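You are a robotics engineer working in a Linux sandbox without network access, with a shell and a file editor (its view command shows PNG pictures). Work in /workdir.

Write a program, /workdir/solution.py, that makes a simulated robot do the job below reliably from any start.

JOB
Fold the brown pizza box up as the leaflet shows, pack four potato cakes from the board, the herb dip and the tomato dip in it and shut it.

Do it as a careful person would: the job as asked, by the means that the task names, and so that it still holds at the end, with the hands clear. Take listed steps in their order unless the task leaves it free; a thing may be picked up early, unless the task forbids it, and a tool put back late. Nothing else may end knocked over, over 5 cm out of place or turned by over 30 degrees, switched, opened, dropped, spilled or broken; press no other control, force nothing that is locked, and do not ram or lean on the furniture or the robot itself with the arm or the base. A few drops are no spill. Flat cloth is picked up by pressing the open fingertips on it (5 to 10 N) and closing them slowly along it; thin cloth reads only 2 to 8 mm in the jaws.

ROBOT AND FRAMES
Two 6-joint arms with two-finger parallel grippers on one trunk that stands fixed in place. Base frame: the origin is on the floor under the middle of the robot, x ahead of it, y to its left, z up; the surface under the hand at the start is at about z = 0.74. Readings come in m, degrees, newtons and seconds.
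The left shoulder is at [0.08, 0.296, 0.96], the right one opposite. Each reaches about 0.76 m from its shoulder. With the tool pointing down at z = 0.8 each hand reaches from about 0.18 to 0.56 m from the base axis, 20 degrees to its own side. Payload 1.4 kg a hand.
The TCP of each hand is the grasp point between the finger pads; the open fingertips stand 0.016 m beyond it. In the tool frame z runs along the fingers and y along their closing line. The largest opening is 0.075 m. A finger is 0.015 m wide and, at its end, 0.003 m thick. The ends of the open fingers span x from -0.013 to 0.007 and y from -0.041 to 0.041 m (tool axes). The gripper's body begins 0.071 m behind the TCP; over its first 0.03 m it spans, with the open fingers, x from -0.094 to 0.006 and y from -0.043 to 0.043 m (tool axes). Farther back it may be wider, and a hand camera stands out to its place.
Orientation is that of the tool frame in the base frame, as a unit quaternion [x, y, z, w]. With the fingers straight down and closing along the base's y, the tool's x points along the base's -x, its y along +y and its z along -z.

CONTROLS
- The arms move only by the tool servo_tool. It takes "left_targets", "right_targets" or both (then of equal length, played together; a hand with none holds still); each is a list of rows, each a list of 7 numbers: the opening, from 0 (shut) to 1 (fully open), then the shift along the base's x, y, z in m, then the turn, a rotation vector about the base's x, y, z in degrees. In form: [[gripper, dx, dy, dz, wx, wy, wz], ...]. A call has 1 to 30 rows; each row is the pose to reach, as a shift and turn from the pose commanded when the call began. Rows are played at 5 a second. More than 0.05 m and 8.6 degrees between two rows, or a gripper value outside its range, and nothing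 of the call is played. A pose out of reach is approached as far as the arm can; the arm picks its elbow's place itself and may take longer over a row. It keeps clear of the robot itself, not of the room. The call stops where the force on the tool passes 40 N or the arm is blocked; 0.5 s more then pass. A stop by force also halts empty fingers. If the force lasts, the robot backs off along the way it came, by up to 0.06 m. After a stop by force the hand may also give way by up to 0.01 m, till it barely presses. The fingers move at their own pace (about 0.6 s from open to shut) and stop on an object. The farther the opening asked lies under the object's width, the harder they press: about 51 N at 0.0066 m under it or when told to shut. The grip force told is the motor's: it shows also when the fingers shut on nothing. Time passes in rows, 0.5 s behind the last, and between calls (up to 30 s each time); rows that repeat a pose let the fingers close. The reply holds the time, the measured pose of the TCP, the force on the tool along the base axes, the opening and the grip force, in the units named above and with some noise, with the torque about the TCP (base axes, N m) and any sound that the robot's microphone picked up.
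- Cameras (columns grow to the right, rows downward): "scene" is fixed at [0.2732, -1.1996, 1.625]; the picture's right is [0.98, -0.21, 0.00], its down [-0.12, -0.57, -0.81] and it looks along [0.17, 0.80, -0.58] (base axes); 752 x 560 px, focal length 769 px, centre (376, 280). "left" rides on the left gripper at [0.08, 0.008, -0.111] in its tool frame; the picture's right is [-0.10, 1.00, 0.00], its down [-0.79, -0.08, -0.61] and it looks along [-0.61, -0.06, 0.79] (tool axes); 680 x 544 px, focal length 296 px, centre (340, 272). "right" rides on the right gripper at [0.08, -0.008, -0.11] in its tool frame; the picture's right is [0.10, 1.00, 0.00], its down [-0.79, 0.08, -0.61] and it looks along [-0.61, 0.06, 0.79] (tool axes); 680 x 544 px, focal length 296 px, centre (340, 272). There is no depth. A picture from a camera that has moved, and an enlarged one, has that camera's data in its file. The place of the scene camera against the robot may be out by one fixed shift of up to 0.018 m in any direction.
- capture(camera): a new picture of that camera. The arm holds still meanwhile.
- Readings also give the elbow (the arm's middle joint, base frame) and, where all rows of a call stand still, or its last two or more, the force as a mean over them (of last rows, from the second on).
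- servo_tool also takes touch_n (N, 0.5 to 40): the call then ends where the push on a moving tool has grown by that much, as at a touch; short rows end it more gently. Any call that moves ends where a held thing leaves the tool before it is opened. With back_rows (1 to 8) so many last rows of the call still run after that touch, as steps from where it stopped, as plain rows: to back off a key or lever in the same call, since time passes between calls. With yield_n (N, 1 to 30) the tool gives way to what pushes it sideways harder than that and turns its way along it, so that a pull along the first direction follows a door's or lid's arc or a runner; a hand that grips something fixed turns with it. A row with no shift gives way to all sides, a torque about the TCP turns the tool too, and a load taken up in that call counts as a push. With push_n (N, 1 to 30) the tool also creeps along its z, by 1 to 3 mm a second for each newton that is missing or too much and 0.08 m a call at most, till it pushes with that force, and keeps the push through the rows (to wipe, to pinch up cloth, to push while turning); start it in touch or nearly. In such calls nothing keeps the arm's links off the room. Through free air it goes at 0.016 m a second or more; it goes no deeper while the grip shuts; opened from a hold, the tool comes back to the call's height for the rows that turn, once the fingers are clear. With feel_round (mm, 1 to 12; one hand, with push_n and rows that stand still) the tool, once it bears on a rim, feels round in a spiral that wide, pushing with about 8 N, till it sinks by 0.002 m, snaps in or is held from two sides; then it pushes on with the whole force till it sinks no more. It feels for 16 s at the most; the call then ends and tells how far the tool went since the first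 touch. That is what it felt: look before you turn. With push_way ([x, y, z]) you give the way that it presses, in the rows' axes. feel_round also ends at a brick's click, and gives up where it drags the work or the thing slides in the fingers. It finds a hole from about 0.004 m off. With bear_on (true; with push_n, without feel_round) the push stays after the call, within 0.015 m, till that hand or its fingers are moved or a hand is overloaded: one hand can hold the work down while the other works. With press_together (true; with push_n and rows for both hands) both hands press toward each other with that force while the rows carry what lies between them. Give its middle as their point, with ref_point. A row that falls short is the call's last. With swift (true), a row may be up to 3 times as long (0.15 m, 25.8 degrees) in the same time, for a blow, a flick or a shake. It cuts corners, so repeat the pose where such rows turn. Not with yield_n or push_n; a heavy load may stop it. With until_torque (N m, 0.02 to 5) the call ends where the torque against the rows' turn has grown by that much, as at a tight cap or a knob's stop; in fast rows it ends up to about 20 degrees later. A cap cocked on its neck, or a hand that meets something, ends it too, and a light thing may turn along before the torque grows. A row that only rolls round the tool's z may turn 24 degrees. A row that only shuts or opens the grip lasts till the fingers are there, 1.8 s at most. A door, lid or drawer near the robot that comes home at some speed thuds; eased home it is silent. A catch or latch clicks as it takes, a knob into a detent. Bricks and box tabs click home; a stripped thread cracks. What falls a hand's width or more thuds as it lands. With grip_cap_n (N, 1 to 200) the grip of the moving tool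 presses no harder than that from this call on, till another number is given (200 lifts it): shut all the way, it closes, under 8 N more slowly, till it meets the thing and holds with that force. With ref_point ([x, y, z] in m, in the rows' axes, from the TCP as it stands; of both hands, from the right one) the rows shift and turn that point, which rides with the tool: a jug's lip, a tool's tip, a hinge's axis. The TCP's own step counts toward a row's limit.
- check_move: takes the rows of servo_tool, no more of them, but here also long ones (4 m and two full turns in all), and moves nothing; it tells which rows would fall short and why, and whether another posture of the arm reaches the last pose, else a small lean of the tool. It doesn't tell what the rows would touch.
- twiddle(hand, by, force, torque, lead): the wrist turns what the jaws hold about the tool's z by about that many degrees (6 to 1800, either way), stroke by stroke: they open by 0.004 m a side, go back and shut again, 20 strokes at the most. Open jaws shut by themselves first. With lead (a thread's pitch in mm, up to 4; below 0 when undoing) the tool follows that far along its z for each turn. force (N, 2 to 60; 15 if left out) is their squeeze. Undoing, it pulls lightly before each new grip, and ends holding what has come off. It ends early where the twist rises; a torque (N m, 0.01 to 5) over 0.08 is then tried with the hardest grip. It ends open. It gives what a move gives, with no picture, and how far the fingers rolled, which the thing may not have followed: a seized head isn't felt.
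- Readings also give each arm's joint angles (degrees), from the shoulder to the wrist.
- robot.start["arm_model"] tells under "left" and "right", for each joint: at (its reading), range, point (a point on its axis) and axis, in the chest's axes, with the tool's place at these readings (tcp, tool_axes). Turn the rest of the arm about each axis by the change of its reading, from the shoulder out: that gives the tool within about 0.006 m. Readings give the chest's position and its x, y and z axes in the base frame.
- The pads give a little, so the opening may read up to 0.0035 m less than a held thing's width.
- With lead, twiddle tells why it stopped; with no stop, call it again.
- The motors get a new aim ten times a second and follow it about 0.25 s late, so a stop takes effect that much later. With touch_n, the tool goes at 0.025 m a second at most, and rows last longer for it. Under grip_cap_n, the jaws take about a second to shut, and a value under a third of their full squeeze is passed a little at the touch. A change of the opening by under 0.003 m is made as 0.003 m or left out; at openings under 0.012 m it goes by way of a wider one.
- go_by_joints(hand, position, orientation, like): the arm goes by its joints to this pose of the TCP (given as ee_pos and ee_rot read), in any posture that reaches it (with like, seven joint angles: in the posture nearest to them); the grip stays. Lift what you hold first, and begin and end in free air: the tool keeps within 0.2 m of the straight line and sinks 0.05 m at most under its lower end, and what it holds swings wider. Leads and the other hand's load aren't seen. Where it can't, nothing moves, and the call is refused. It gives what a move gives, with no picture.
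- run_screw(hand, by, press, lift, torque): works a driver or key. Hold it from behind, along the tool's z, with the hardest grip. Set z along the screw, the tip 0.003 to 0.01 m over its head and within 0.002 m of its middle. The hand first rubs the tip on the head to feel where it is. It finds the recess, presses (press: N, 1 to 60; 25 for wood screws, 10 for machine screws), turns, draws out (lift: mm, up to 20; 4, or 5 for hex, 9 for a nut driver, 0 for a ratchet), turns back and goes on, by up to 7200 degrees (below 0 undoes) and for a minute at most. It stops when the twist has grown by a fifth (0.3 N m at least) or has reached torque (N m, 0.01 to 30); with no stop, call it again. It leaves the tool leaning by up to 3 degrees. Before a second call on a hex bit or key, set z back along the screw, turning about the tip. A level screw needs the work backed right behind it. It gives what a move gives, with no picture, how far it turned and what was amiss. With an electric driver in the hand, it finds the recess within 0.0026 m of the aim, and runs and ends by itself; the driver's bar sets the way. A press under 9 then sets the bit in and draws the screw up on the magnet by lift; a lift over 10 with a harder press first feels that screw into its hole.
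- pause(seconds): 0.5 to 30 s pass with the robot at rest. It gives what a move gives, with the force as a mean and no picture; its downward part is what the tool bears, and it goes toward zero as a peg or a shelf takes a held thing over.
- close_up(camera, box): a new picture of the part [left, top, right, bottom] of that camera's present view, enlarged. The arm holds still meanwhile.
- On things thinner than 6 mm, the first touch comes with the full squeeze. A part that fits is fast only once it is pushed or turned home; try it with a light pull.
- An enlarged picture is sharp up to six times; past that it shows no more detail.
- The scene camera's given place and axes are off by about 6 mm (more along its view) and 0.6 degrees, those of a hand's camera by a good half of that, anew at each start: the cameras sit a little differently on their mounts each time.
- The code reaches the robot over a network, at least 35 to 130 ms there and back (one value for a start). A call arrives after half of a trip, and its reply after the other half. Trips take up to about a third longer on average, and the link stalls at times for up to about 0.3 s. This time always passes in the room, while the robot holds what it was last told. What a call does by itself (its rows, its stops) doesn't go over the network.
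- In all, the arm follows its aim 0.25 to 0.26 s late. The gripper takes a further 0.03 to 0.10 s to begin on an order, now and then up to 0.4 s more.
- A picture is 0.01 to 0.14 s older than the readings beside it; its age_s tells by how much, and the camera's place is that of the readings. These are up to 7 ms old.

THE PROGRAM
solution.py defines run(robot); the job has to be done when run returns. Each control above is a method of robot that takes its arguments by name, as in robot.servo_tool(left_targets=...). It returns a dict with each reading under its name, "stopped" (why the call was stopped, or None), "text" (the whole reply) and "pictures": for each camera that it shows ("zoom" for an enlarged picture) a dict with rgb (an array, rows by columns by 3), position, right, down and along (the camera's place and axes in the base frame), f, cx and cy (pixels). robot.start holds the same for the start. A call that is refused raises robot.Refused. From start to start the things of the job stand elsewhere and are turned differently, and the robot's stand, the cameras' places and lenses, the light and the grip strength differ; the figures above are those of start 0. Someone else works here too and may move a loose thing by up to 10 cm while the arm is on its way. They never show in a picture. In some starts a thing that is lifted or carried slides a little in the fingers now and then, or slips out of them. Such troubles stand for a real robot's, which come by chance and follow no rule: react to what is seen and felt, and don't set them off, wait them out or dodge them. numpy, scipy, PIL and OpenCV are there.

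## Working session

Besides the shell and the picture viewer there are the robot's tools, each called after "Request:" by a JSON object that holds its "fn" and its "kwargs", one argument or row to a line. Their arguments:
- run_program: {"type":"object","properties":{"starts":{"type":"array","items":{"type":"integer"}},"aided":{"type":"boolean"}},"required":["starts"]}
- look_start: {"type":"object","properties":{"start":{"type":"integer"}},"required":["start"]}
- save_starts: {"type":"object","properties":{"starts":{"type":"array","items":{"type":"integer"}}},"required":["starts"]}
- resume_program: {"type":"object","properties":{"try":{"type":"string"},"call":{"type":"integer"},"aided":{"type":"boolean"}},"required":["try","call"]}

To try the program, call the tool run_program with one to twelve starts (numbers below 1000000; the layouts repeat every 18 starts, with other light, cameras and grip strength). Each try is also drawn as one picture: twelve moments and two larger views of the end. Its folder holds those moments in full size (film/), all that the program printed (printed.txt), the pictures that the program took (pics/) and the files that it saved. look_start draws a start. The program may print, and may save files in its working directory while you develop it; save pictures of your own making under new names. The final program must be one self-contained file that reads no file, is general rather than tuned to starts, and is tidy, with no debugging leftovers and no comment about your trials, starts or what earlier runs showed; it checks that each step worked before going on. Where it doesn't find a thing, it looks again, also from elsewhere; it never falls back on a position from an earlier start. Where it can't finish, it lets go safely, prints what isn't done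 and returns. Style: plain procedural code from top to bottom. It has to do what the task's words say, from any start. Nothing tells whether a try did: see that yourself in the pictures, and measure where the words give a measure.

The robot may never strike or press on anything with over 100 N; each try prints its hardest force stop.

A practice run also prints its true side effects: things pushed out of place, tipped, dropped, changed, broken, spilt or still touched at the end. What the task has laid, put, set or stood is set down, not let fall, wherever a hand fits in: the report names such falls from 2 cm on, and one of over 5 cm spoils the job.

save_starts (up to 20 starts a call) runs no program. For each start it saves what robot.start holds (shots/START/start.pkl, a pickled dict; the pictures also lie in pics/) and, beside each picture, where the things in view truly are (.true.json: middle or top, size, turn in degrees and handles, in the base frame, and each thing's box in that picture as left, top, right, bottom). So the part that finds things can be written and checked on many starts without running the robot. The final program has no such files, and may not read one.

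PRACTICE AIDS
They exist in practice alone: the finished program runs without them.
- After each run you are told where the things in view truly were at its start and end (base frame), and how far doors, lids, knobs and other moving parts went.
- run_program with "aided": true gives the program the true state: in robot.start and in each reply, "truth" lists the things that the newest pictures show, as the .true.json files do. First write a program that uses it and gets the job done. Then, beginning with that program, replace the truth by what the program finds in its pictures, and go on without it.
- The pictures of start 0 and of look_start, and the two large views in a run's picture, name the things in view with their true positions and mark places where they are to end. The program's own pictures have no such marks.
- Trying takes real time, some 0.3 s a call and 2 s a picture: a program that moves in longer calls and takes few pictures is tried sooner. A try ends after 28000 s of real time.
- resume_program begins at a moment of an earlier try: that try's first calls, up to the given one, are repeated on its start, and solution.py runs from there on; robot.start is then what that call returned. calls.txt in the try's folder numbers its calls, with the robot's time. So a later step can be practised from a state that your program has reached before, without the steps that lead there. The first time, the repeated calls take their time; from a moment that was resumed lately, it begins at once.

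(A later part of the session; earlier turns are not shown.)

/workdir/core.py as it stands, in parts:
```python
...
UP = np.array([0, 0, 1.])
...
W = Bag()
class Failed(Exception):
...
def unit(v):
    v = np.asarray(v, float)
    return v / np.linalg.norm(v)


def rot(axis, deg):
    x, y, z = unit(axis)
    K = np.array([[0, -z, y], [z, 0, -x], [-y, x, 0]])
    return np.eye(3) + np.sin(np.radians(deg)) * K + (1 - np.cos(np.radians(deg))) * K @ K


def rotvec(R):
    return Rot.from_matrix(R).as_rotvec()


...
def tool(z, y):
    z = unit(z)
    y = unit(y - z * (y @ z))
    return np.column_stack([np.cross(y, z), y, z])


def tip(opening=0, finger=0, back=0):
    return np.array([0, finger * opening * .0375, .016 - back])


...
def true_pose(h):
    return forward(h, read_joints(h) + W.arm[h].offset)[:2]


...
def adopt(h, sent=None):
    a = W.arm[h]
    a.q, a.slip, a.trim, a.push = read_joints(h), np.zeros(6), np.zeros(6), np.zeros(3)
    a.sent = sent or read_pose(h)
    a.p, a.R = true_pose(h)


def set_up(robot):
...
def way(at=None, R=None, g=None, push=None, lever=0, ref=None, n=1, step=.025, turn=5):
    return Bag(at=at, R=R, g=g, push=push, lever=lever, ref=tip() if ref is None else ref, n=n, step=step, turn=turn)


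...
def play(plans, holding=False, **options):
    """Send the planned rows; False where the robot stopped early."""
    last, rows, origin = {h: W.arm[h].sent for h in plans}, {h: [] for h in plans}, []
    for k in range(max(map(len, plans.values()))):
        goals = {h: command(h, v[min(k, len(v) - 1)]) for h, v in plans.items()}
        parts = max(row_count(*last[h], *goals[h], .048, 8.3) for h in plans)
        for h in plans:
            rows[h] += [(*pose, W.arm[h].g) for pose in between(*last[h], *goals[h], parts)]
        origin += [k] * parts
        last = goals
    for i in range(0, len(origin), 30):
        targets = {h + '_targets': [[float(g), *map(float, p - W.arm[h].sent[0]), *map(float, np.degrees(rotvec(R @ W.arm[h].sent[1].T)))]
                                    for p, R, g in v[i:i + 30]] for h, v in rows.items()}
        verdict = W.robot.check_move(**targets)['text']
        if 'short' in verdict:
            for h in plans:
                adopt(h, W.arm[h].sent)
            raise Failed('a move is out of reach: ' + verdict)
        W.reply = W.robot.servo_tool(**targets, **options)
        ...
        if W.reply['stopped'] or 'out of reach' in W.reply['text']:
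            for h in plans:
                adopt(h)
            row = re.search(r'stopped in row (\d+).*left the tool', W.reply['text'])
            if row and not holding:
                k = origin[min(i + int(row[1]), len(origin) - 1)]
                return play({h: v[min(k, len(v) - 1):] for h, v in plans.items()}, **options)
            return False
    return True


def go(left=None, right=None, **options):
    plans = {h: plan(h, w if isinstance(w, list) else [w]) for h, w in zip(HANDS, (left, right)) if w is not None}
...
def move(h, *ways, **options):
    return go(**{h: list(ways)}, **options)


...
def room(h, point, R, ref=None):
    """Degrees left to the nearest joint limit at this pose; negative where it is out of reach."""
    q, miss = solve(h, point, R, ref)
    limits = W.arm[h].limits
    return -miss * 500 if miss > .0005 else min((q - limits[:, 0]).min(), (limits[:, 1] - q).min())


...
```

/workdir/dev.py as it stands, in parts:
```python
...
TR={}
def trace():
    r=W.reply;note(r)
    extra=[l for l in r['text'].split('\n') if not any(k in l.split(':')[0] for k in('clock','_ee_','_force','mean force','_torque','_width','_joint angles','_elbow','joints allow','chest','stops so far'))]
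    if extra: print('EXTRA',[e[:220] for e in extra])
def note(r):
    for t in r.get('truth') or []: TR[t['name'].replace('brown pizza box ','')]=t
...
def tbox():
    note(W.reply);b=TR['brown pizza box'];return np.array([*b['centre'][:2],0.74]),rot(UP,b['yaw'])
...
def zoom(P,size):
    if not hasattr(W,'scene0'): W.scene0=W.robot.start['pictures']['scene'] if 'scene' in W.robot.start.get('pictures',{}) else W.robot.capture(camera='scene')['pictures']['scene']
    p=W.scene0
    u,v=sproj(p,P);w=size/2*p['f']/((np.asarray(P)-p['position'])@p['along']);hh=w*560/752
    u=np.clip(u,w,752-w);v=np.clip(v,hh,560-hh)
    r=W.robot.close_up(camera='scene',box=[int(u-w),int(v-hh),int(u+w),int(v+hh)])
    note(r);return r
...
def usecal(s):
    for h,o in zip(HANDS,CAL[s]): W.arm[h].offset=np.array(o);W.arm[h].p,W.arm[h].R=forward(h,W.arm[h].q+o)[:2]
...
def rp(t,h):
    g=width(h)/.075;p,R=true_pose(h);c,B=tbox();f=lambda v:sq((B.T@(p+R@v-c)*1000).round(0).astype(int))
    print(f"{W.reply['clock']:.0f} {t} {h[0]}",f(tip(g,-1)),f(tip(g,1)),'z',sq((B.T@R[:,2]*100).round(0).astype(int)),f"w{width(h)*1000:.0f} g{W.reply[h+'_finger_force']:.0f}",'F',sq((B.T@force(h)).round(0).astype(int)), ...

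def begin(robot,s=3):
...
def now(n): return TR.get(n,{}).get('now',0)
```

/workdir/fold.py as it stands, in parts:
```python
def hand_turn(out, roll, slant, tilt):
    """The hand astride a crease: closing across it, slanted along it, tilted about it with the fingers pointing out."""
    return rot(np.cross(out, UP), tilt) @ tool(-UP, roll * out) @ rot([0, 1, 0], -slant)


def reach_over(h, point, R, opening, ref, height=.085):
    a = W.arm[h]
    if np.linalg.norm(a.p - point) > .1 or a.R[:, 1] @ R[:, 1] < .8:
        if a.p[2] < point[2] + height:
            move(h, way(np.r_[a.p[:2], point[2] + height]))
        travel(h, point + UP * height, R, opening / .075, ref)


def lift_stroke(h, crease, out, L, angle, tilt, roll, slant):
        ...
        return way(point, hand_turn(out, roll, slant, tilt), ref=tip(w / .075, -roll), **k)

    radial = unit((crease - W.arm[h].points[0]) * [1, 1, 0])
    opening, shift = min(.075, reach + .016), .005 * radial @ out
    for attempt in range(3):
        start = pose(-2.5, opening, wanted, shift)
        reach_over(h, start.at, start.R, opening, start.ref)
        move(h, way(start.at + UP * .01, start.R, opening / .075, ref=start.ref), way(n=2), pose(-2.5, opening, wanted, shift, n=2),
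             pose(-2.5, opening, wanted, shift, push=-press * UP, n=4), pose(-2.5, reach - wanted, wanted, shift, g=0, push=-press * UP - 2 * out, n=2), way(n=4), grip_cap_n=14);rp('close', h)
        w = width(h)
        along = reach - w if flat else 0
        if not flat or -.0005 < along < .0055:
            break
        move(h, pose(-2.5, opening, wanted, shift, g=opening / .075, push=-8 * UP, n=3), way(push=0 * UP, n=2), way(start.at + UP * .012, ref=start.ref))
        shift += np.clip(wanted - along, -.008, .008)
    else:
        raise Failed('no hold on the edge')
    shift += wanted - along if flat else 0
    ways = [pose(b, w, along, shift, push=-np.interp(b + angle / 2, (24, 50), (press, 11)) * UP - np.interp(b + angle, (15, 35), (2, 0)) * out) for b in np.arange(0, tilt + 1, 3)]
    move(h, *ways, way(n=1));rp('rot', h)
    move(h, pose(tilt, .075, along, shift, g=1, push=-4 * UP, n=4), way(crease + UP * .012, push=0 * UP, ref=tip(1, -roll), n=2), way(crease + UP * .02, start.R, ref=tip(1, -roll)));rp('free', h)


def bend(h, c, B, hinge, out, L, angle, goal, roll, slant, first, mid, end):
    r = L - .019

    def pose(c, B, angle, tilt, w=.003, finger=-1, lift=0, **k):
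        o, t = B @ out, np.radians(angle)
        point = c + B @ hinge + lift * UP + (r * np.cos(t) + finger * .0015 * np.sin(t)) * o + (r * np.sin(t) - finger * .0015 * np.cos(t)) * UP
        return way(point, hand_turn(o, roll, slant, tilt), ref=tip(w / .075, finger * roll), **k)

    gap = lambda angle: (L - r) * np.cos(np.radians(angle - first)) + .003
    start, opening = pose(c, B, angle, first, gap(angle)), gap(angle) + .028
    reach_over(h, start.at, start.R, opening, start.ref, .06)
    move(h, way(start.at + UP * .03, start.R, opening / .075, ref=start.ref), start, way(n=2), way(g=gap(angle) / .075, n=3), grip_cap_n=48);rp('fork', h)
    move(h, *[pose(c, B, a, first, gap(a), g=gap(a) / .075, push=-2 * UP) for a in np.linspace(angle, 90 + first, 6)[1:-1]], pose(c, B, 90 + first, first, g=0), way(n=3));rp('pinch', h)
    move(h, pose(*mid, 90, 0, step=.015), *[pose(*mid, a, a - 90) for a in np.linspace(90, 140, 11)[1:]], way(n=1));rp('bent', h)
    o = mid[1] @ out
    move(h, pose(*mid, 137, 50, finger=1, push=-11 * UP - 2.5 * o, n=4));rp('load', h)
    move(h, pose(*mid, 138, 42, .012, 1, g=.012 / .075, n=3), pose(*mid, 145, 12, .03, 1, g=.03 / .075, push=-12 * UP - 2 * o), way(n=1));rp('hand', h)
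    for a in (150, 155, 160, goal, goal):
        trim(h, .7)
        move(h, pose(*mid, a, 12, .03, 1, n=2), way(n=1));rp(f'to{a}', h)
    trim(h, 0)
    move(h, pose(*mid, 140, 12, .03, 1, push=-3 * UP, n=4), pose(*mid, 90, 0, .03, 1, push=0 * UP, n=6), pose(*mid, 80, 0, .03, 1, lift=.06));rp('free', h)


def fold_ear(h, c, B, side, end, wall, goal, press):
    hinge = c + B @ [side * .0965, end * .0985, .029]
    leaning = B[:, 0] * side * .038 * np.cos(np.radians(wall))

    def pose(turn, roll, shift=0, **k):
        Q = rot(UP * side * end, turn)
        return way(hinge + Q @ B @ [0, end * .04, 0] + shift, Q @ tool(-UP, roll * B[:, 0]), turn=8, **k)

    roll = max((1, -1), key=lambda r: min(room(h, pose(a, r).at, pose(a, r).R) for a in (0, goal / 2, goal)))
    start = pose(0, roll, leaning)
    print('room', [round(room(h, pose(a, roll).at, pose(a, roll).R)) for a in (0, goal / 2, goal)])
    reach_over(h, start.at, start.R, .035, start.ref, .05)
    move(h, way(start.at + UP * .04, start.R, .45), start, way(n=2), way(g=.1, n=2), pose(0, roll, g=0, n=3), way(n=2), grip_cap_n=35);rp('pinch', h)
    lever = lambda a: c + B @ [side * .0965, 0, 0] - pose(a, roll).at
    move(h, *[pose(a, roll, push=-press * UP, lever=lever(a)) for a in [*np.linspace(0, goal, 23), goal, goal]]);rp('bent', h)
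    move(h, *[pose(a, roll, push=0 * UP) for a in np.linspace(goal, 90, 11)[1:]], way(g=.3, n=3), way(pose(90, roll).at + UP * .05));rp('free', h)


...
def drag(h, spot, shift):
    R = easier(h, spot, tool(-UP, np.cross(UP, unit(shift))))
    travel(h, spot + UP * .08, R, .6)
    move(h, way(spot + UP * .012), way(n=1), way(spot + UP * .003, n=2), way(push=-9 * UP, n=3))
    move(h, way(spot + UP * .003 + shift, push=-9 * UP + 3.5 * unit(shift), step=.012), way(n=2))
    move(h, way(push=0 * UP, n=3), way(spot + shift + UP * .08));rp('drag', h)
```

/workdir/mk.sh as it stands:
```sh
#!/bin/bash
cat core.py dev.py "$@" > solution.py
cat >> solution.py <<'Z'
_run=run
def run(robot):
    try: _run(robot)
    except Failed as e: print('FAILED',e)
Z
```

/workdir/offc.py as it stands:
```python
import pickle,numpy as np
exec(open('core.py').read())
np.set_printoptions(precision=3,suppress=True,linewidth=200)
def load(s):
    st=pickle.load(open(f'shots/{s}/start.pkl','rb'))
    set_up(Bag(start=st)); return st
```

View /workdir/start0/pics/000_scene.png

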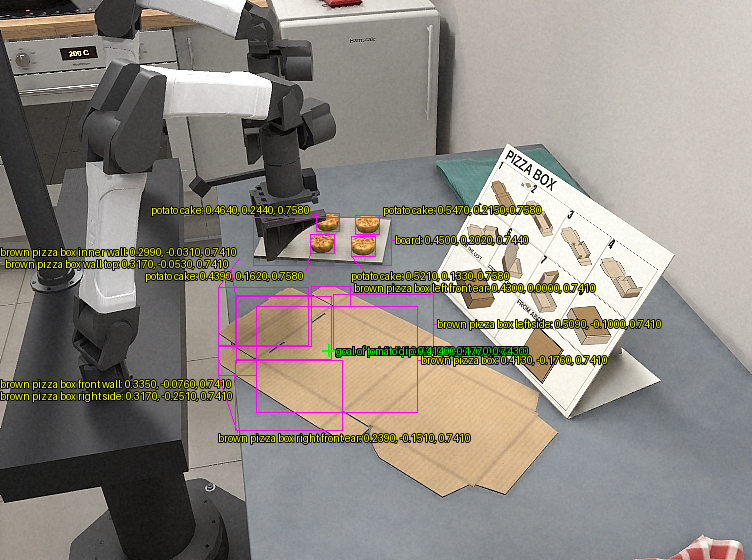

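```bash
cd /workdir
python - <<'E'
import re
s=open('fold.py').read()
a=s.index('def bend(');b=s.index('def fold_ear')
new='''def straddle(L, inside, angle, steepest):
    """Tilt and opening of a hand whose inner fingertip stands inside the crease while its outer finger holds the flap at this angle."""
    t = np.radians(angle)
    if angle < 90 + steepest:
        b = np.radians(np.interp(angle, (55, 80 + steepest), (3, steepest)))
        return np.degrees(b), (inside + L * np.cos(t)) * np.cos(b) + (L * np.sin(t) - .003) * np.sin(b) + .0015 * np.sin(t - b)
    b = np.radians(steepest)
    r = inside * np.sin(b) + .003 * np.cos(b)
    across, up = inside + r * np.cos(t) + .0015 * np.sin(t), r * np.sin(t) - .0015 * np.cos(t) - .003
    return np.degrees(np.arctan2(up, across)), np.hypot(across, up)


def fold_over(h, crease, out, L, angle, inside, goal, roll, steepest, press=24):
    def pose(tilt, w, lift=0, shift=0, **k):
        point = crease + out * (shift - inside) + UP * (.003 + .003 * np.sin(np.radians(tilt)) + lift)
        return way(point, hand_turn(out, roll, 0, tilt), w / .075, ref=tip(w / .075, -roll), **k)

    start = pose(3, .075, .06, .006)
    reach_over(h, start.at, start.R, .075, start.ref, .03)
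    move(h, start, pose(3, .075, L * np.sin(np.radians(angle)) - .012, .006), pose(3, .075, .008), way(n=2), pose(3, .075, n=2), pose(3, .075, push=-press * UP, n=4), way(n=1), grip_cap_n=30);rp('land', h)
    angles = np.arange(goal, angle, -5)[::-1]
    ways = [pose(*np.minimum(straddle(L, inside, a, steepest), (90, .075)), push=-press * UP - np.interp(a, (angle, 120, 170), (0, 4, 2)) * out) for a in angles]
    for part in np.array_split(np.arange(len(ways)), 4):
        move(h, *[ways[i] for i in part], way(n=1));rp(f'to{angles[part[-1]]}', h)
    move(h, *[pose(*np.minimum(straddle(L, inside, a, steepest), (90, .075)), push=-np.interp(a, (90, goal), (8, press)) * UP) for a in np.arange(goal - 10, 85, -10)],
         pose(5, .075, push=-5 * UP, n=2), pose(3, .075, .005, push=0 * UP, n=2), pose(3, .075, .07));rp('free', h)


'''
open('fold.py','w').write(s[:a]+new+s[b:])
E
cat > e7.py <<'E'
def best_roll(h,crease,out,tilt): return max((1,-1),key=lambda r:min(room(h,crease,hand_turn(out,r,0,t)) for t in (0,tilt)))
def run(robot):
    begin(robot);h='right'
    for sg,name,y in((-1,'left side',.03),(1,'right side',.03)):
        zoom(tbox()[0],.35);c,B=tbox();cr=c+B@[sg*.0965,y,0];out=sg*B[:,0]
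        r=best_roll(h,cr-out*.055,out,33);print('room',room(h,cr-out*.055,hand_turn(out,r,0,33),tip(.6,-r)))
        fold_over(h,cr,out,.0511,now(name),.054,165,r,33)
    zoom(tbox()[0],.4)
E
./mk.sh fold.py e7.py; python -c "
exec(open('offc.py').read());exec(open('fold.py').read())
for a in range(75,171,10): print(a,np.round(straddle(.0511,.054,a,33),4))"
```

```text
75 [13.345  0.077]
85 [18.517  0.072]
95 [23.69   0.066]
105 [28.862  0.059]
115 [33.     0.052]
125 [33.043  0.044]
135 [32.426  0.038]
145 [29.95   0.033]
155 [24.759  0.028]
165 [15.909  0.025]
```

Request:
{"fn": "resume_program", "kwargs": {
  "try": "028_start3",
  "call": 80,
  "aided": true
}}

```text
start 3: the program ran to its end; ended at 168 s after 21 calls; force stops 0; side effects: none; picture: runs/037_start3/film.png
truly, at the start (base frame, m): brown pizza box middle [0.457, -0.194, 0.741], turned 170.0 degrees; potato cake middle [0.482, 0.121, 0.758], turned -156.0 degrees; brown pizza box inside top [0.457, -0.195, 0.743], turned 170.0 degrees; potato cake middle [0.421, 0.182, 0.758], turned 134.0 degrees; potato cake middle [0.485, 0.241, 0.758], turned -86.0 degrees; potato cake middle [0.546, 0.181, 0.758], turned -16.0 degrees; herb dip middle [0.55, 0.305, 0.761], turned -46.0 degrees; tomato dip middle [0.609, 0.243, 0.761], turned -46.0 degrees; brown pizza box right front ear middle [0.359, -0.047, 0.741], turned to -0.0 degrees (shut 90.0, open 0.0); brown pizza box right side middle [0.337, -0.173, 0.741], turned to 0.0 degrees (shut 90.0, open 0.0); brown pizza box front wall middle [0.479, -0.068, 0.741], turned to -0.0 degrees (shut 90.0, open 0.0); brown pizza box wall top middle [0.484, -0.04, 0.741], turned to -0.0 degrees (shut 90.0, open 0.0); board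 middle [0.516, 0.213, 0.744], turned -46.0 degrees; brown pizza box inner wall middle [0.489, -0.012, 0.741], turned to 0.0 degrees (shut 90.0, open 0.0); brown pizza box right back ear middle [0.315, -0.298, 0.741], turned to 0.0 degrees (shut 90.0, open 0.0); brown pizza box back wall middle [0.436, -0.319, 0.741], turned to -0.0 degrees (shut 90.0, open 0.0)
truly, at the end (base frame, m): brown pizza box middle [0.389, -0.204, 0.741], turned -179.0 degrees; potato cake middle [0.482, 0.121, 0.758], turned -156.0 degrees; brown pizza box inside top [0.389, -0.205, 0.743], turned -179.0 degrees; potato cake middle [0.421, 0.182, 0.758], turned 134.0 degrees; potato cake middle [0.485, 0.241, 0.758], turned -86.0 degrees; potato cake middle [0.546, 0.181, 0.758], turned -16.0 degrees; herb dip middle [0.55, 0.305, 0.761], turned -46.0 degrees; tomato dip middle [0.609, 0.243, 0.761], turned -46.0 degrees; brown pizza box left side middle [0.505, -0.201, 0.758], turned to 38.8 degrees (shut 90.0, open 0.0); brown pizza box left back ear middle [0.509, -0.327, 0.757], turned to -0.7 degrees (shut 90.0, open 0.0); brown pizza box back wall middle [0.392, -0.331, 0.742], turned to 0.0 degrees (shut 90.0, open 0.0); brown pizza box left front ear middle [0.502, -0.073, 0.757], turned to -0.7 degrees (shut 90.0, open 0.0); brown pizza box right side middle [0.286, -0.206, 0.766], turned to 75.1 degrees (shut 90.0, open 0.0); brown pizza box front wall middle [0.385, -0.076, 0.742], turned to 0.1 degrees (shut 90.0, open 0.0); brown pizza box right back ear middle [0.288, -0.333, 0.766], turned to -1.1 degrees (shut 90.0, open 0.0); brown pizza box wall top middle [0.385, -0.048, 0.742], turned to -0.0 degrees (shut 90.0, open 0.0)
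truly, parts that move: brown pizza box right front ear turns from 90 (shut) to 0 (open) degrees: -0 at the start, -0 to -0 on the way, -0 at the end; brown pizza box right side turns from 90 (shut) to 0 (open) degrees: 0 at the start, 0 to 75.3 on the way, 75.1 at the end; brown pizza box front wall turns from 90 (shut) to 0 (open) degrees: -0 at the start, -0 to 0.3 on the way, 0.1 at the end; brown pizza box wall top turns from 90 (shut) to 0 (open) degrees: -0 at the start, -0 to -0 on the way, -0 at the end; brown pizza box inner wall turns from 90 (shut) to 0 (open) degrees: 0 at the start, 0 to 0 on the way, 0 at the end; brown pizza box right back ear turns from 90 (shut) to 0 (open) degrees: 0 at the start, -1.1 to 0 on the way, -1.1 at the end; brown pizza box back wall turns from 90 (shut) to 0 (open) degrees: -0 at the start, -0 to 0.1 on the way, 0 at the end; brown pizza box left side turns from 90 (shut) to 0 (open) degrees: 78.6 at the start, 14.6 to 78.6 on the way, 38.8 at the end
sync left [ 2.5 -0.4 -7.2] [-0.    -0.115 -0.001] 
sync right [ -1.2  -1.4 -13.8] [-0.246  0.729 -0.157] 
room 42.071884658773314
151 land r -120,31,3 -46,30,-3 z -7,1,-100 w75 g0 F -2,1,24 @401,-204,741 181 t0 ls=15 rs=75
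EXTRA ['stopped in row 9 (right hand): the arm was blocked (hand on something outside); the commanded pose is now the measured one']
154 to100.0 r -105,30,28 -49,30,1 z -44,-2,-90 w62 g0 F -2,0,4 @395,-203,741 181 t0 ls=40 rs=75
EXTRA ['stopped in row 8 (right hand): the arm was blocked (hand on something outside); the commanded pose is now the measured one']
158 to125.0 r -85,31,24 -49,31,1 z -53,-2,-85 w43 g0 F -1,-1,4 @392,-203,741 181 t0 ls=40 rs=75
EXTRA ['stopped in row 8 (right hand): the arm was blocked (hand on something outside); the commanded pose is now the measured one']
160 to145.0 r -78,30,17 -49,31,1 z -48,0,-88 w33 g0 F -1,0,5 @389,-204,741 181 t0 ls=40 rs=75
162 to165.0 r -67,34,-1 -42,34,-7 z -22,2,-98 w25 g0 F 0,0,28 @388,-204,741 181 t0 ls=40 rs=75
167 free r -127,31,70 -52,31,67 z -4,0,-100 w75 g0 F -1,0,-2 @389,-204,741 181 t0 ls=39 rs=75
room 19.768197683545125
FAILED a move is out of reach: right hand would fall short: row 29, 30 (row 29: joint 6 at its end (1 is at the shoulder); short by 0.003 m and 128.0 degrees; another posture of the arm reaches the last pose)
```

```bash
cd /workdir; cat runs/037_start3/calls.txt | sed -n '78,92p' | cut -c1-220; ls runs/037_start3/film runs/037_start3/pics | head -40
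```

```text
78 143.8 s servo_tool
79 143.8 s check_move
80 146.2 s servo_tool
81 147.0 s go_by_joints
82 147.8 s go_by_joints
83 147.8 s capture
84 147.9 s close_up
85 148.0 s close_up
86 148.0 s check_move
87 151.4 s servo_tool
88 151.4 s check_move
89 154.3 s servo_tool
90 154.4 s check_move
91 157.5 s servo_tool
92 157.6 s check_move
runs/037_start3/film:
00_144s.png
01_144s.png
02_148s.png
03_148s.png
04_148s.png
05_158s.png
06_158s.png
07_167s.png
08_167s.png
09_167s.png
10_168s.png
11_168s.png

runs/037_start3/pics:
103_scene.json
103_scene.png
104_zoom.json
104_zoom.png
105_zoom.json
105_zoom.png
120_zoom.json
120_zoom.png
```

View /workdir/runs/037_start3/film.png

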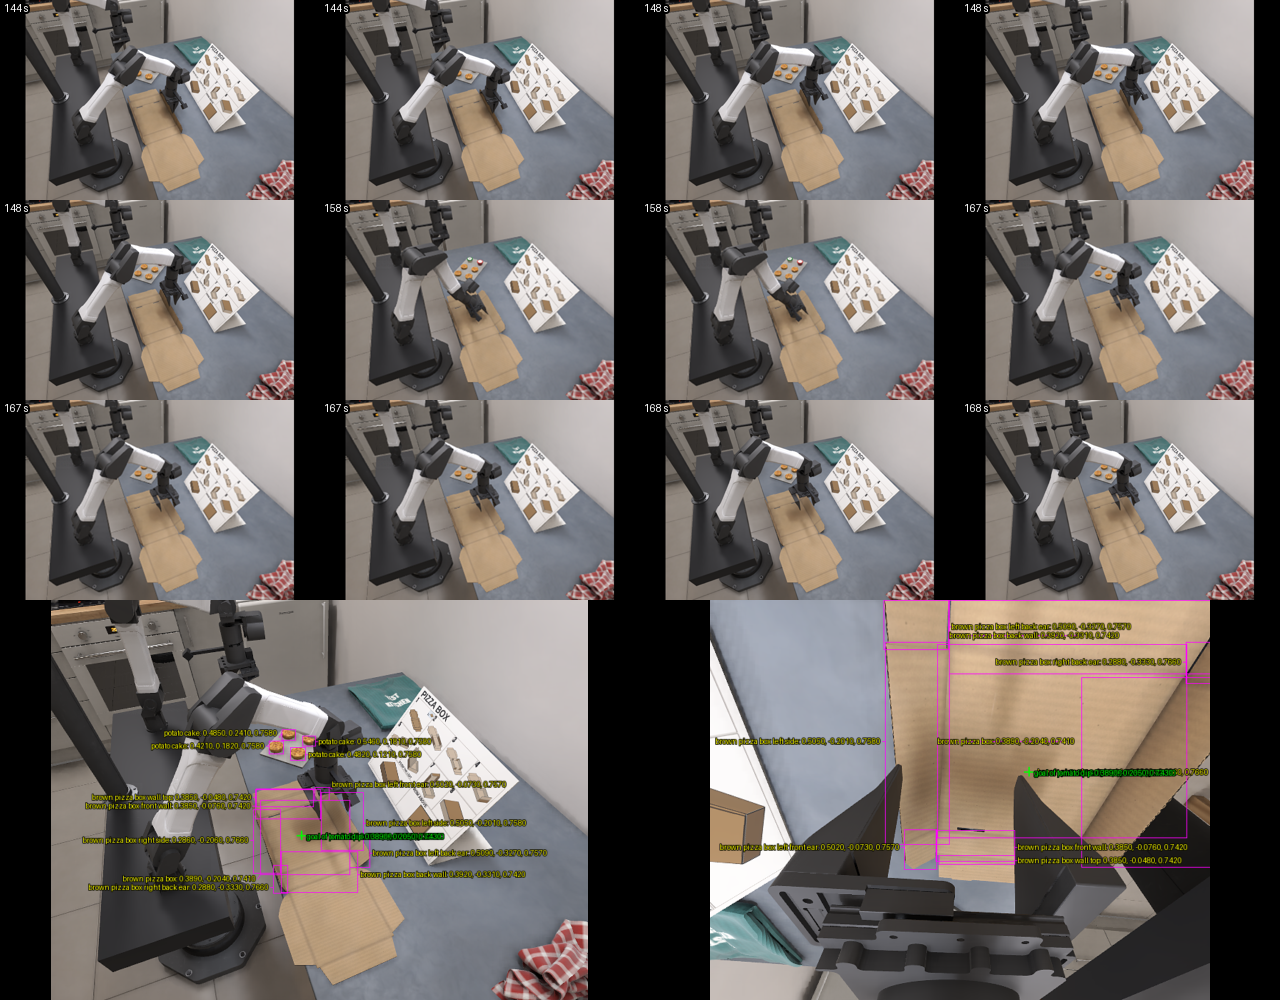

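```bash
cd /workdir; python - <<'E'
s=open('core.py').read()
a=s.index("    for i in range(0, len(origin), 30):");b=s.index("    return True\n\n\ndef go")
new='''    done = 0
    while done < len(origin):
        targets = {h: np.array([[g, *(p - W.arm[h].sent[0]), *np.degrees(rotvec(R @ W.arm[h].sent[1].T))] for p, R, g in v[done:done + 30]])
                   for h, v in rows.items()}
        count = min(np.argmax(np.r_[np.linalg.norm(t[:, 4:], axis=1), 180] > 150) for t in targets.values())
        targets = {h + '_targets': t[:count].tolist() for h, t in targets.items()}
        verdict = W.robot.check_move(**targets)['text']
        if 'short' in verdict:
            for h in plans:
                adopt(h, W.arm[h].sent)
            raise Failed('a move is out of reach: ' + verdict)
        W.reply = W.robot.servo_tool(**targets, **options)
        for h, v in rows.items():
            W.arm[h].sent = v[done + count - 1][:2]
        trace()
        if W.reply['stopped'] or 'out of reach' in W.reply['text']:
            for h in plans:
                adopt(h)
            row = re.search(r'stopped in row (\\d+).*left the tool', W.reply['text'])
            if row and not holding:
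                k = origin[min(done + int(row[1]), len(origin) - 1)]
                return play({h: v[min(k, len(v) - 1):] for h, v in plans.items()}, **options)
            return False
        done += count
'''
open('core.py','w').write(s[:a]+new+s[b:])
s=open('fold.py').read()
s=s.replace("steepest, press=24)","steepest, press=16)").replace("move(h, start, pose(3, .075, L *","move(h, start, way(n=4), pose(3, .075, L *").replace("(0, 4, 2))","(0, 3, 1.5))")
open('fold.py','w').write(s)
E
./mk.sh fold.py e7.py
```

```text
(no output)
```

Request:
{"fn": "resume_program", "kwargs": {
  "try": "028_start3",
  "call": 80,
  "aided": true
}}

```text
start 3: the program ran to its end; ended at 191 s after 37 calls; force stops 0; side effects: none; picture: runs/038_start3/film.png
truly, at the start (base frame, m): brown pizza box middle [0.457, -0.194, 0.741], turned 170.0 degrees; potato cake middle [0.482, 0.121, 0.758], turned -156.0 degrees; brown pizza box inside top [0.457, -0.195, 0.743], turned 170.0 degrees; potato cake middle [0.421, 0.182, 0.758], turned 134.0 degrees; potato cake middle [0.485, 0.241, 0.758], turned -86.0 degrees; potato cake middle [0.546, 0.181, 0.758], turned -16.0 degrees; herb dip middle [0.55, 0.305, 0.761], turned -46.0 degrees; tomato dip middle [0.609, 0.243, 0.761], turned -46.0 degrees; brown pizza box right front ear middle [0.359, -0.047, 0.741], turned to -0.0 degrees (shut 90.0, open 0.0); brown pizza box right side middle [0.337, -0.173, 0.741], turned to 0.0 degrees (shut 90.0, open 0.0); brown pizza box front wall middle [0.479, -0.068, 0.741], turned to -0.0 degrees (shut 90.0, open 0.0); brown pizza box wall top middle [0.484, -0.04, 0.741], turned to -0.0 degrees (shut 90.0, open 0.0); board middle [0.516, 0.213, 0.744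], turned -46.0 degrees; brown pizza box inner wall middle [0.489, -0.012, 0.741], turned to 0.0 degrees (shut 90.0, open 0.0); brown pizza box right back ear middle [0.315, -0.298, 0.741], turned to 0.0 degrees (shut 90.0, open 0.0); brown pizza box back wall middle [0.436, -0.319, 0.741], turned to -0.0 degrees (shut 90.0, open 0.0)
truly, at the end (base frame, m): brown pizza box middle [0.373, -0.206, 0.741], turned -177.0 degrees; potato cake middle [0.482, 0.121, 0.758], turned -156.0 degrees; brown pizza box inside top [0.373, -0.208, 0.743], turned -177.0 degrees; potato cake middle [0.421, 0.182, 0.758], turned 134.0 degrees; potato cake middle [0.485, 0.241, 0.758], turned -86.0 degrees; potato cake middle [0.546, 0.181, 0.758], turned -16.0 degrees; herb dip middle [0.55, 0.305, 0.761], turned -46.0 degrees; tomato dip middle [0.609, 0.243, 0.761], turned -46.0 degrees; brown pizza box right side middle [0.271, -0.211, 0.766], turned to 76.4 degrees (shut 90.0, open 0.0); brown pizza box right back ear middle [0.276, -0.337, 0.766], turned to -1.2 degrees (shut 90.0, open 0.0); brown pizza box back wall middle [0.379, -0.333, 0.742], turned to 0.1 degrees (shut 90.0, open 0.0); brown pizza box right front ear middle [0.264, -0.083, 0.766], turned to -1.1 degrees (shut 90.0, open 0.0); brown pizza box left side middle [0.474, -0.201, 0.767], turned to 79.0 degrees (shut 90.0, open 0.0); brown pizza box front wall middle [0.367, -0.079, 0.742], turned to 0.3 degrees (shut 90.0, open 0.0); brown pizza box left back ear middle [0.481, -0.328, 0.766], turned to -1.5 degrees (shut 90.0, open 0.0); brown pizza box wall top middle [0.366, -0.05, 0.742], turned to -0.0 degrees (shut 90.0, open 0.0)
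truly, parts that move: brown pizza box right front ear turns from 90 (shut) to 0 (open) degrees: -0 at the start, -1.1 to -0 on the way, -1.1 at the end; brown pizza box right side turns from 90 (shut) to 0 (open) degrees: 0 at the start, 0 to 134.4 on the way, 76.4 at the end; brown pizza box front wall turns from 90 (shut) to 0 (open) degrees: -0 at the start, -0 to 0.3 on the way, 0.3 at the end; brown pizza box wall top turns from 90 (shut) to 0 (open) degrees: -0 at the start, -0 to -0 on the way, -0 at the end; brown pizza box inner wall turns from 90 (shut) to 0 (open) degrees: 0 at the start, 0 to 0 on the way, 0 at the end; brown pizza box right back ear turns from 90 (shut) to 0 (open) degrees: 0 at the start, -1.2 to 0 on the way, -1.2 at the end; brown pizza box back wall turns from 90 (shut) to 0 (open) degrees: -0 at the start, -0 to 0.1 on the way, 0.1 at the end; brown pizza box left side turns from 90 (shut) to 0 (open) degrees: 78.6 at the start, 78.6 to 136.9 on the way, 79 at the end
sync left [ 2.5 -0.4 -7.2] [-0.    -0.115 -0.001] 
sync right [ -1.2  -1.4 -13.8] [-0.246  0.729 -0.157] 
room 42.071884658773314
152 land r -114,29,2 -39,29,-1 z -4,0,-100 w75 g0 F -6,0,19 @400,-204,741 181 t0 lbe=-2 lfe=-2 ls=79 rs=75
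155 to100.0 r -91,30,25 -35,30,-1 z -42,-1,-91 w62 g0 F -6,2,12 @400,-204,741 181 t0 lbe=-2 lfe=-2 ls=106 rs=75
EXTRA ['stopped in row 6 (right hand): the arm was blocked (hand on something outside); the commanded pose is now the measured one']
157 to125.0 r -80,30,27 -43,30,3 z -54,-1,-84 w44 g0 F -1,1,0 @398,-204,741 181 t0 lbe=-2 lfe=-2 ls=129 rs=75
160 to145.0 r -77,32,15 -48,31,-1 z -48,1,-88 w33 g2 F -1,1,15 @389,-205,741 182 t0 lbe=-5 lfe=-5 ls=137 rs=75
161 to165.0 r -87,31,7 -63,31,-1 z -30,1,-95 w25 g3 F -1,1,15 @389,-205,741 182 t0 lbe=-5 lfe=-5 ls=136 rs=75
166 free r -144,32,73 -69,30,69 z -5,-1,-100 w75 g0 F -1,0,-2 @373,-206,741 183 t0 ls=79 rs=75
room 22.03224876087272
178 land r 129,27,3 55,27,0 z 4,-2,-100 w74 g0 F 3,1,25 @373,-206,741 183 t0 ls=79 rs=75
180 to100.0 r 110,28,29 53,28,1 z 44,-1,-90 w63 g0 F 8,-1,19 @373,-206,741 183 t0 ls=79 rs=83
183 to125.0 r 89,28,24 53,28,1 z 54,-1,-84 w43 g0 F 6,-1,18 @373,-206,741 183 t0 ls=79 rs=110
184 to145.0 r 83,28,17 54,28,1 z 49,-1,-87 w32 g0 F 0,-2,15 @373,-206,741 183 t0 ls=79 rs=120
186 to165.0 r 85,28,8 62,28,1 z 29,-1,-96 w24 g2 F -1,-1,16 @373,-206,741 183 t0 ls=79 rs=134
191 free r 112,28,73 37,28,75 z -2,-2,-100 w75 g0 F 0,1,-2 @373,-206,741 183 t0 ls=79 rs=76
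```

```bash
cd /workdir; python - <<'E'
s=open('fold.py').read()
a=s.index('def straddle(');b=s.index('def fold_ear')
new='''def straddle(L, inside, angle, steepest):
    """Tilt and opening of a hand whose inner fingertip stands inside the crease while its outer finger holds the flap at this angle."""
    t = np.radians(angle)
    if angle < 90 + steepest:
        b = np.radians(np.interp(angle, (55, 80 + steepest), (3, steepest)))
        return np.degrees(b), min(.075, (inside + L * np.cos(t)) * np.cos(b) + (L * np.sin(t) - .003) * np.sin(b) + .0015 * np.sin(t - b))
    b = np.radians(steepest)
    r = np.interp(angle, (90 + steepest, 170), (inside * np.sin(b) + .003 * np.cos(b), min(L - .009, inside - .01)))
    across, up = inside + r * np.cos(t) + .0015 * np.sin(t), r * np.sin(t) - .0015 * np.cos(t) - .003
    return np.degrees(np.arctan2(up, across)), np.hypot(across, up)


def fold_over(h, crease, out, L, angle, inside, goal, roll, steepest, press=15):
    def pose(tilt, w, lift=0, drawn=0, **k):
        point = crease + out * (shift - inside - drawn) + UP * (.003 + .003 * np.sin(np.radians(tilt)) + lift)
        return way(point, hand_turn(out, roll, 0, tilt), w / .075, ref=tip(w / .075, -roll), **k)

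    shift = .005 * unit((crease - W.arm[h].points[0]) * [1, 1, 0]) @ out
    start = pose(3, .075, .06)
    reach_over(h, start.at, start.R, .075, start.ref, .03)
    move(h, start, way(n=4), grip_cap_n=30)
    for attempt in range(3):
        move(h, pose(3, .075, .008), way(n=2), pose(3, .075, n=2), pose(3, .075, push=-press * UP, n=4), way(n=1));rp('land', h)
        p, R = true_pose(h)
        landed = (crease - p - R @ tip(1, -roll)) @ out
        if abs(landed - inside) < .003:
            break
        move(h, pose(3, .075, push=0 * UP, n=3), pose(3, .075, .01))
        shift += landed - inside
    angles = np.arange(goal, angle, -5)[::-1]
    drawn = lambda a: np.interp(a, (90, 150), (0, .015))
    move(h, *[pose(*straddle(L, landed, a, steepest), drawn=drawn(a), push=-press * UP - np.interp(a, (angle, 110, 145, 170), (0, 4, 4, 2)) * out) for a in angles], way(n=2));rp('over', h)
    move(h, *[pose(*straddle(L, landed, a, steepest), drawn=drawn(goal), push=-np.interp(a, (90, goal), (8, press)) * UP) for a in np.arange(goal - 10, 85, -10)],
         pose(5, .075, drawn=drawn(goal), push=-5 * UP, n=2), pose(3, .075, .005, drawn(goal), push=0 * UP, n=2), pose(3, .075, .07, drawn(goal)));rp('free', h)


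'''
open('fold.py','w').write(s[:a]+new+s[b:])
E
sed -i 's/\.054,165,r,33/.057,165,r,35/' e7.py; ./mk.sh fold.py e7.py
```

```text
(no output)
```

Request:
{"fn": "resume_program", "kwargs": {
  "try": "028_start3",
  "call": 80,
  "aided": true
}}

```text
start 3: the program ran to its end; ended at 185 s after 29 calls; force stops 0; side effects: none; picture: runs/039_start3/film.png
truly, at the start (base frame, m): brown pizza box middle [0.457, -0.194, 0.741], turned 170.0 degrees; potato cake middle [0.482, 0.121, 0.758], turned -156.0 degrees; brown pizza box inside top [0.457, -0.195, 0.743], turned 170.0 degrees; potato cake middle [0.421, 0.182, 0.758], turned 134.0 degrees; potato cake middle [0.485, 0.241, 0.758], turned -86.0 degrees; potato cake middle [0.546, 0.181, 0.758], turned -16.0 degrees; herb dip middle [0.55, 0.305, 0.761], turned -46.0 degrees; tomato dip middle [0.609, 0.243, 0.761], turned -46.0 degrees; brown pizza box right front ear middle [0.359, -0.047, 0.741], turned to -0.0 degrees (shut 90.0, open 0.0); brown pizza box right side middle [0.337, -0.173, 0.741], turned to 0.0 degrees (shut 90.0, open 0.0); brown pizza box front wall middle [0.479, -0.068, 0.741], turned to -0.0 degrees (shut 90.0, open 0.0); brown pizza box wall top middle [0.484, -0.04, 0.741], turned to -0.0 degrees (shut 90.0, open 0.0); board middle [0.516, 0.213, 0.744], turned -46.0 degrees; brown pizza box inner wall middle [0.489, -0.012, 0.741], turned to 0.0 degrees (shut 90.0, open 0.0); brown pizza box right back ear middle [0.315, -0.298, 0.741], turned to 0.0 degrees (shut 90.0, open 0.0); brown pizza box back wall middle [0.436, -0.319, 0.741], turned to -0.0 degrees (shut 90.0, open 0.0)
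truly, at the end (base frame, m): brown pizza box middle [0.394, -0.206, 0.742], turned -178.0 degrees; potato cake middle [0.482, 0.121, 0.758], turned -156.0 degrees; brown pizza box inside top [0.394, -0.208, 0.743], turned -178.0 degrees; potato cake middle [0.421, 0.182, 0.758], turned 134.0 degrees; potato cake middle [0.485, 0.241, 0.758], turned -86.0 degrees; potato cake middle [0.546, 0.181, 0.758], turned -16.0 degrees; herb dip middle [0.55, 0.305, 0.761], turned -46.0 degrees; tomato dip middle [0.609, 0.243, 0.761], turned -46.0 degrees; brown pizza box right side middle [0.293, -0.21, 0.767], turned to 79.7 degrees (shut 90.0, open 0.0); brown pizza box right back ear middle [0.298, -0.337, 0.767], turned to -0.5 degrees (shut 90.0, open 0.0); brown pizza box back wall middle [0.399, -0.333, 0.742], turned to -0.0 degrees (shut 90.0, open 0.0); brown pizza box right front ear middle [0.287, -0.083, 0.767], turned to -0.5 degrees (shut 90.0, open 0.0); brown pizza box left side middle [0.494, -0.202, 0.767], turned to 80.3 degrees (shut 90.0, open 0.0); brown pizza box front wall middle [0.389, -0.079, 0.742], turned to 0.4 degrees (shut 90.0, open 0.0); brown pizza box left back ear middle [0.5, -0.329, 0.767], turned to -0.9 degrees (shut 90.0, open 0.0); brown pizza box wall top middle [0.388, -0.05, 0.742], turned to -0.0 degrees (shut 90.0, open 0.0)
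truly, parts that move: brown pizza box right front ear turns from 90 (shut) to 0 (open) degrees: -0 at the start, -9 to -0 on the way, -0.5 at the end; brown pizza box right side turns from 90 (shut) to 0 (open) degrees: 0 at the start, 0 to 140.9 on the way, 79.7 at the end; brown pizza box front wall turns from 90 (shut) to 0 (open) degrees: -0 at the start, -0 to 0.6 on the way, 0.4 at the end; brown pizza box wall top turns from 90 (shut) to 0 (open) degrees: -0 at the start, -0 to -0 on the way, -0 at the end; brown pizza box inner wall turns from 90 (shut) to 0 (open) degrees: 0 at the start, 0 to 0 on the way, 0 at the end; brown pizza box right back ear turns from 90 (shut) to 0 (open) degrees: 0 at the start, -9.2 to 0 on the way, -0.5 at the end; brown pizza box back wall turns from 90 (shut) to 0 (open) degrees: -0 at the start, -0 to 0.1 on the way, -0 at the end; brown pizza box left side turns from 90 (shut) to 0 (open) degrees: 78.6 at the start, 78.6 to 140.9 on the way, 80.3 at the end
sync left [ 3.  -0.5 -6.8] [-0.115 -0.229 -0.001] 
sync right [ -1.6  -1.5 -13.6] [-0.327  0.81  -0.155] 
room 42.071884658773314
153 land r -115,29,3 -40,29,-1 z -4,0,-100 w75 g0 F 1,1,18 @400,-204,741 181 t0 lbe=-2 lfe=-2 ls=79 rs=75
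158 over r -74,31,17 -56,30,7 z -48,3,-88 w21 g4 F -3,0,10 @375,-207,741 183 t0 lbe=-10 lfe=-10 ls=141 rs=75
162 free r -138,31,79 -63,28,73 z -8,-1,-100 w75 g0 F 1,0,-3 @373,-206,741 183 t0 ls=81 rs=75
room 22.03224876087272
175 land r 115,31,5 40,32,0 z 7,0,-100 w75 g0 F 1,0,18 @373,-206,741 183 t0 ls=81 rs=75
180 over r 68,31,18 50,31,8 z 52,1,-85 w20 g5 F -2,0,13 @393,-206,741 182 t0 ls=80 rbe=-9 rfe=-9 rs=141
185 free r 105,29,78 30,29,77 z 2,-1,-100 w75 g0 F 0,0,-2 @394,-206,742 182 t0 ls=80 rs=80
```

```bash
cd /workdir
python - <<'E'
s=open('fold.py').read()
s=s.replace("steepest, press=15):","steepest, press=15, hold=2):").replace("for a in angles], way(n=2));rp('over', h)","for a in angles], way(n=2));rp('over', h)\n    W.reply = W.robot.pause(seconds=hold)")
s=s.replace("wall, goal, press):","wall, goal, press, slant=0):").replace("Q @ tool(-UP, roll * B[:, 0]), turn=8","Q @ tool(-UP, roll * B[:, 0]) @ rot([0, 1, 0], -slant), turn=8")
s=s.replace("np.linspace(0, goal, 23)","np.linspace(0, goal, 19)").replace("np.linspace(goal, 90, 11)[1:]], way(g=.3, n=3), way(pose(90, roll)","np.linspace(goal, 75, 9)[1:]], way(g=.3, n=3), way(pose(75, roll)")
s+='''

def best_roll(h, crease, out, tilt):
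    return max((1, -1), key=lambda r: min(room(h, crease, hand_turn(out, r, 0, t)) for t in (0, tilt)))
'''
open('fold.py','w').write(s)
E
cat > e8.py <<'E'
def side(h,sg,name,y,tilt):
    def geo():
        c,B=tbox();return c+B@[sg*.0965,y,0],sg*B[:,0],.0511,TR[name]['now']
    zoom(geo()[0],.3);roll=best_roll(h,*geo()[:2],tilt)
    for k in range(7):
        if geo()[3]>=35: break
        lift_stroke(h,*geo(),tilt,roll,0)
    else: raise Failed('lift')
    for k in range(3):
        d=min(.055,.066-.0511*np.cos(np.radians(geo()[3])))
        fold_over(h,*geo(),d,150 if d>.04 else 132,roll,38,hold=8 if k else 1)
def run(robot):
    set_up(robot);usecal(3);note(robot.start);h='right'
    c,B=tbox();drag(h,c+B@[0,.08,0],np.array([.39,-.21,.74])-c)
    side(h,1,'right side',-.0,42)
    side(h,-1,'left side',.04,55)
E
sed -i "s/;rp('close', h)//;s/;rp('rot', h)//" fold.py; ./mk.sh fold.py e8.py
```

```text
(no output)
```

Request:
{"fn": "run_program", "kwargs": {
  "starts": [3],
  "aided": true
}}

```text
start 3: the program ran to its end; ended at 106 s after 59 calls; force stops 1, the hardest at 40 N; side effects: cake box is still touched; cake box right side is still touched; picture: runs/040_start3/film.png
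truly, at the start (base frame, m): brown pizza box middle [0.457, -0.194, 0.741], turned 170.0 degrees; potato cake middle [0.482, 0.121, 0.758], turned -156.0 degrees; brown pizza box inside top [0.457, -0.195, 0.743], turned 170.0 degrees; potato cake middle [0.421, 0.182, 0.758], turned 134.0 degrees; potato cake middle [0.485, 0.241, 0.758], turned -86.0 degrees; potato cake middle [0.546, 0.181, 0.758], turned -16.0 degrees; herb dip middle [0.55, 0.305, 0.761], turned -46.0 degrees; tomato dip middle [0.609, 0.243, 0.761], turned -46.0 degrees; brown pizza box right front ear middle [0.359, -0.047, 0.741], turned to -0.0 degrees (shut 90.0, open 0.0); brown pizza box right side middle [0.337, -0.173, 0.741], turned to 0.0 degrees (shut 90.0, open 0.0); brown pizza box front wall middle [0.479, -0.068, 0.741], turned to -0.0 degrees (shut 90.0, open 0.0); brown pizza box wall top middle [0.484, -0.04, 0.741], turned to -0.0 degrees (shut 90.0, open 0.0); board middle [0.516, 0.213, 0.744], turned -46.0 degrees; brown pizza box inner wall middle [0.489, -0.012, 0.741], turned to 0.0 degrees (shut 90.0, open 0.0); brown pizza box right back ear middle [0.315, -0.298, 0.741], turned to 0.0 degrees (shut 90.0, open 0.0); brown pizza box back wall middle [0.436, -0.319, 0.741], turned to -0.0 degrees (shut 90.0, open 0.0)
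truly, at the end (base frame, m): brown pizza box middle [0.495, -0.208, 0.741], turned 164.0 degrees; potato cake middle [0.482, 0.121, 0.758], turned -156.0 degrees; brown pizza box inside top [0.495, -0.21, 0.743], turned 164.0 degrees; potato cake middle [0.421, 0.182, 0.758], turned 134.0 degrees; potato cake middle [0.485, 0.241, 0.758], turned -86.0 degrees; potato cake middle [0.546, 0.181, 0.758], turned -16.0 degrees; herb dip middle [0.55, 0.305, 0.761], turned -46.0 degrees; tomato dip middle [0.609, 0.243, 0.761], turned -46.0 degrees; brown pizza box right side middle [0.413, -0.184, 0.765], turned to 115.0 degrees (shut 90.0, open 0.0); brown pizza box right back ear middle [0.377, -0.306, 0.765], turned to -1.0 degrees (shut 90.0, open 0.0); brown pizza box right front ear middle [0.448, -0.062, 0.765], turned to -1.0 degrees (shut 90.0, open 0.0); brown pizza box back wall middle [0.46, -0.33, 0.741], turned to 0.0 degrees (shut 90.0, open 0.0); brown pizza box front wall middle [0.531, -0.086, 0.742], turned to 0.3 degrees (shut 90.0, open 0.0); brown pizza box wall top middle [0.539, -0.058, 0.742], turned to -0.0 degrees (shut 90.0, open 0.0); brown pizza box left side middle [0.613, -0.242, 0.742], turned to 0.4 degrees (shut 90.0, open 0.0); brown pizza box inner wall middle [0.547, -0.031, 0.742], turned to -0.0 degrees (shut 90.0, open 0.0)
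truly, parts that move: brown pizza box right front ear turns from 90 (shut) to 0 (open) degrees: -0 at the start, -1 to 0.3 on the way, -1 at the end; brown pizza box right side turns from 90 (shut) to 0 (open) degrees: 0 at the start, 0 to 127.7 on the way, 115 at the end; brown pizza box front wall turns from 90 (shut) to 0 (open) degrees: -0 at the start, -0 to 0.3 on the way, 0.3 at the end; brown pizza box wall top turns from 90 (shut) to 0 (open) degrees: -0 at the start, -0.1 to -0 on the way, -0 at the end; brown pizza box inner wall turns from 90 (shut) to 0 (open) degrees: 0 at the start, 0 to 0 on the way, -0 at the end; brown pizza box right back ear turns from 90 (shut) to 0 (open) degrees: 0 at the start, -1 to 0.3 on the way, -1 at the end; brown pizza box back wall turns from 90 (shut) to 0 (open) degrees: -0 at the start, -0 to 0.1 on the way, 0 at the end; brown pizza box left back ear turns from 90 (shut) to 0 (open) degrees: 0 at the start, 0 to 0.2 on the way, 0.2 at the end
9 drag r -4,109,81 13,67,81 z -2,0,-100 w45 g0 F 0,0,-2 @399,-203,741 171 t0 
30 free r 106,4,19 181,5,18 z -1,0,-100 w75 g0 F -2,-2,-2 @402,-204,741 171 t0 rs=18
41 free r 102,4,20 177,5,19 z -1,1,-100 w75 g0 F -3,-2,-2 @401,-203,741 171 t0 rs=29
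52 free r 103,4,19 177,5,19 z -1,1,-100 w74 g0 F -3,-2,-2 @401,-202,741 171 t0 rs=38
57 land r 71,2,0 145,2,5 z 6,0,-100 w74 g0 F 2,-1,18 @401,-202,741 171 t0 rs=38
62 over r 88,0,1 103,1,13 z 62,1,-79 w19 g0 F 10,2,14 @430,-207,741 169 t0 rs=106
68 free r 81,-3,75 156,0,77 z 3,-2,-100 w75 g0 F 0,1,-2 @431,-208,741 169 t0 rs=58
72 land r 57,3,0 132,3,5 z 6,0,-100 w75 g0 F 3,-1,18 @431,-208,741 169 t0 rs=58
IK short right 0.0033 [ 16.  69.  58.  89.  74. -68.]
76 over r 56,1,1 77,1,18 z 62,1,-78 w28 g0 F 12,3,15 @444,-209,741 168 t0 rs=128
89 free r 51,-2,75 126,-1,77 z 3,-1,-100 w74 g0 F 0,1,-3 @445,-209,741 168 t0 rs=75
93 land r 43,3,0 117,4,4 z 6,0,-100 w74 g0 F 4,0,18 @445,-209,741 168 t0 rs=75
IK short right 0.1457 [ 14.  77.  37.  89.  74. -69.]
EXTRA ['stopped in row 15 (right hand): the force on the tool passed its limit at 40 N (the readings are from after the stop); the commanded pose is now the measured one']
97 over r 54,5,4 86,7,23 z 52,-1,-85 w38 g1 F -5,-3,3 @495,-208,741 164 t0 rs=117
IK short right 0.1752 [ 14.  80.  28.  89.  74. -69.]
FAILED a move is out of reach: right hand would fall short: row 1, 2, 3, 4, 5, 6, 7 (row 1: joint 4 at its end (1 is at the shoulder); short by 0.034 m and 5.0 degrees; another posture of the arm reaches the last pose)
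```

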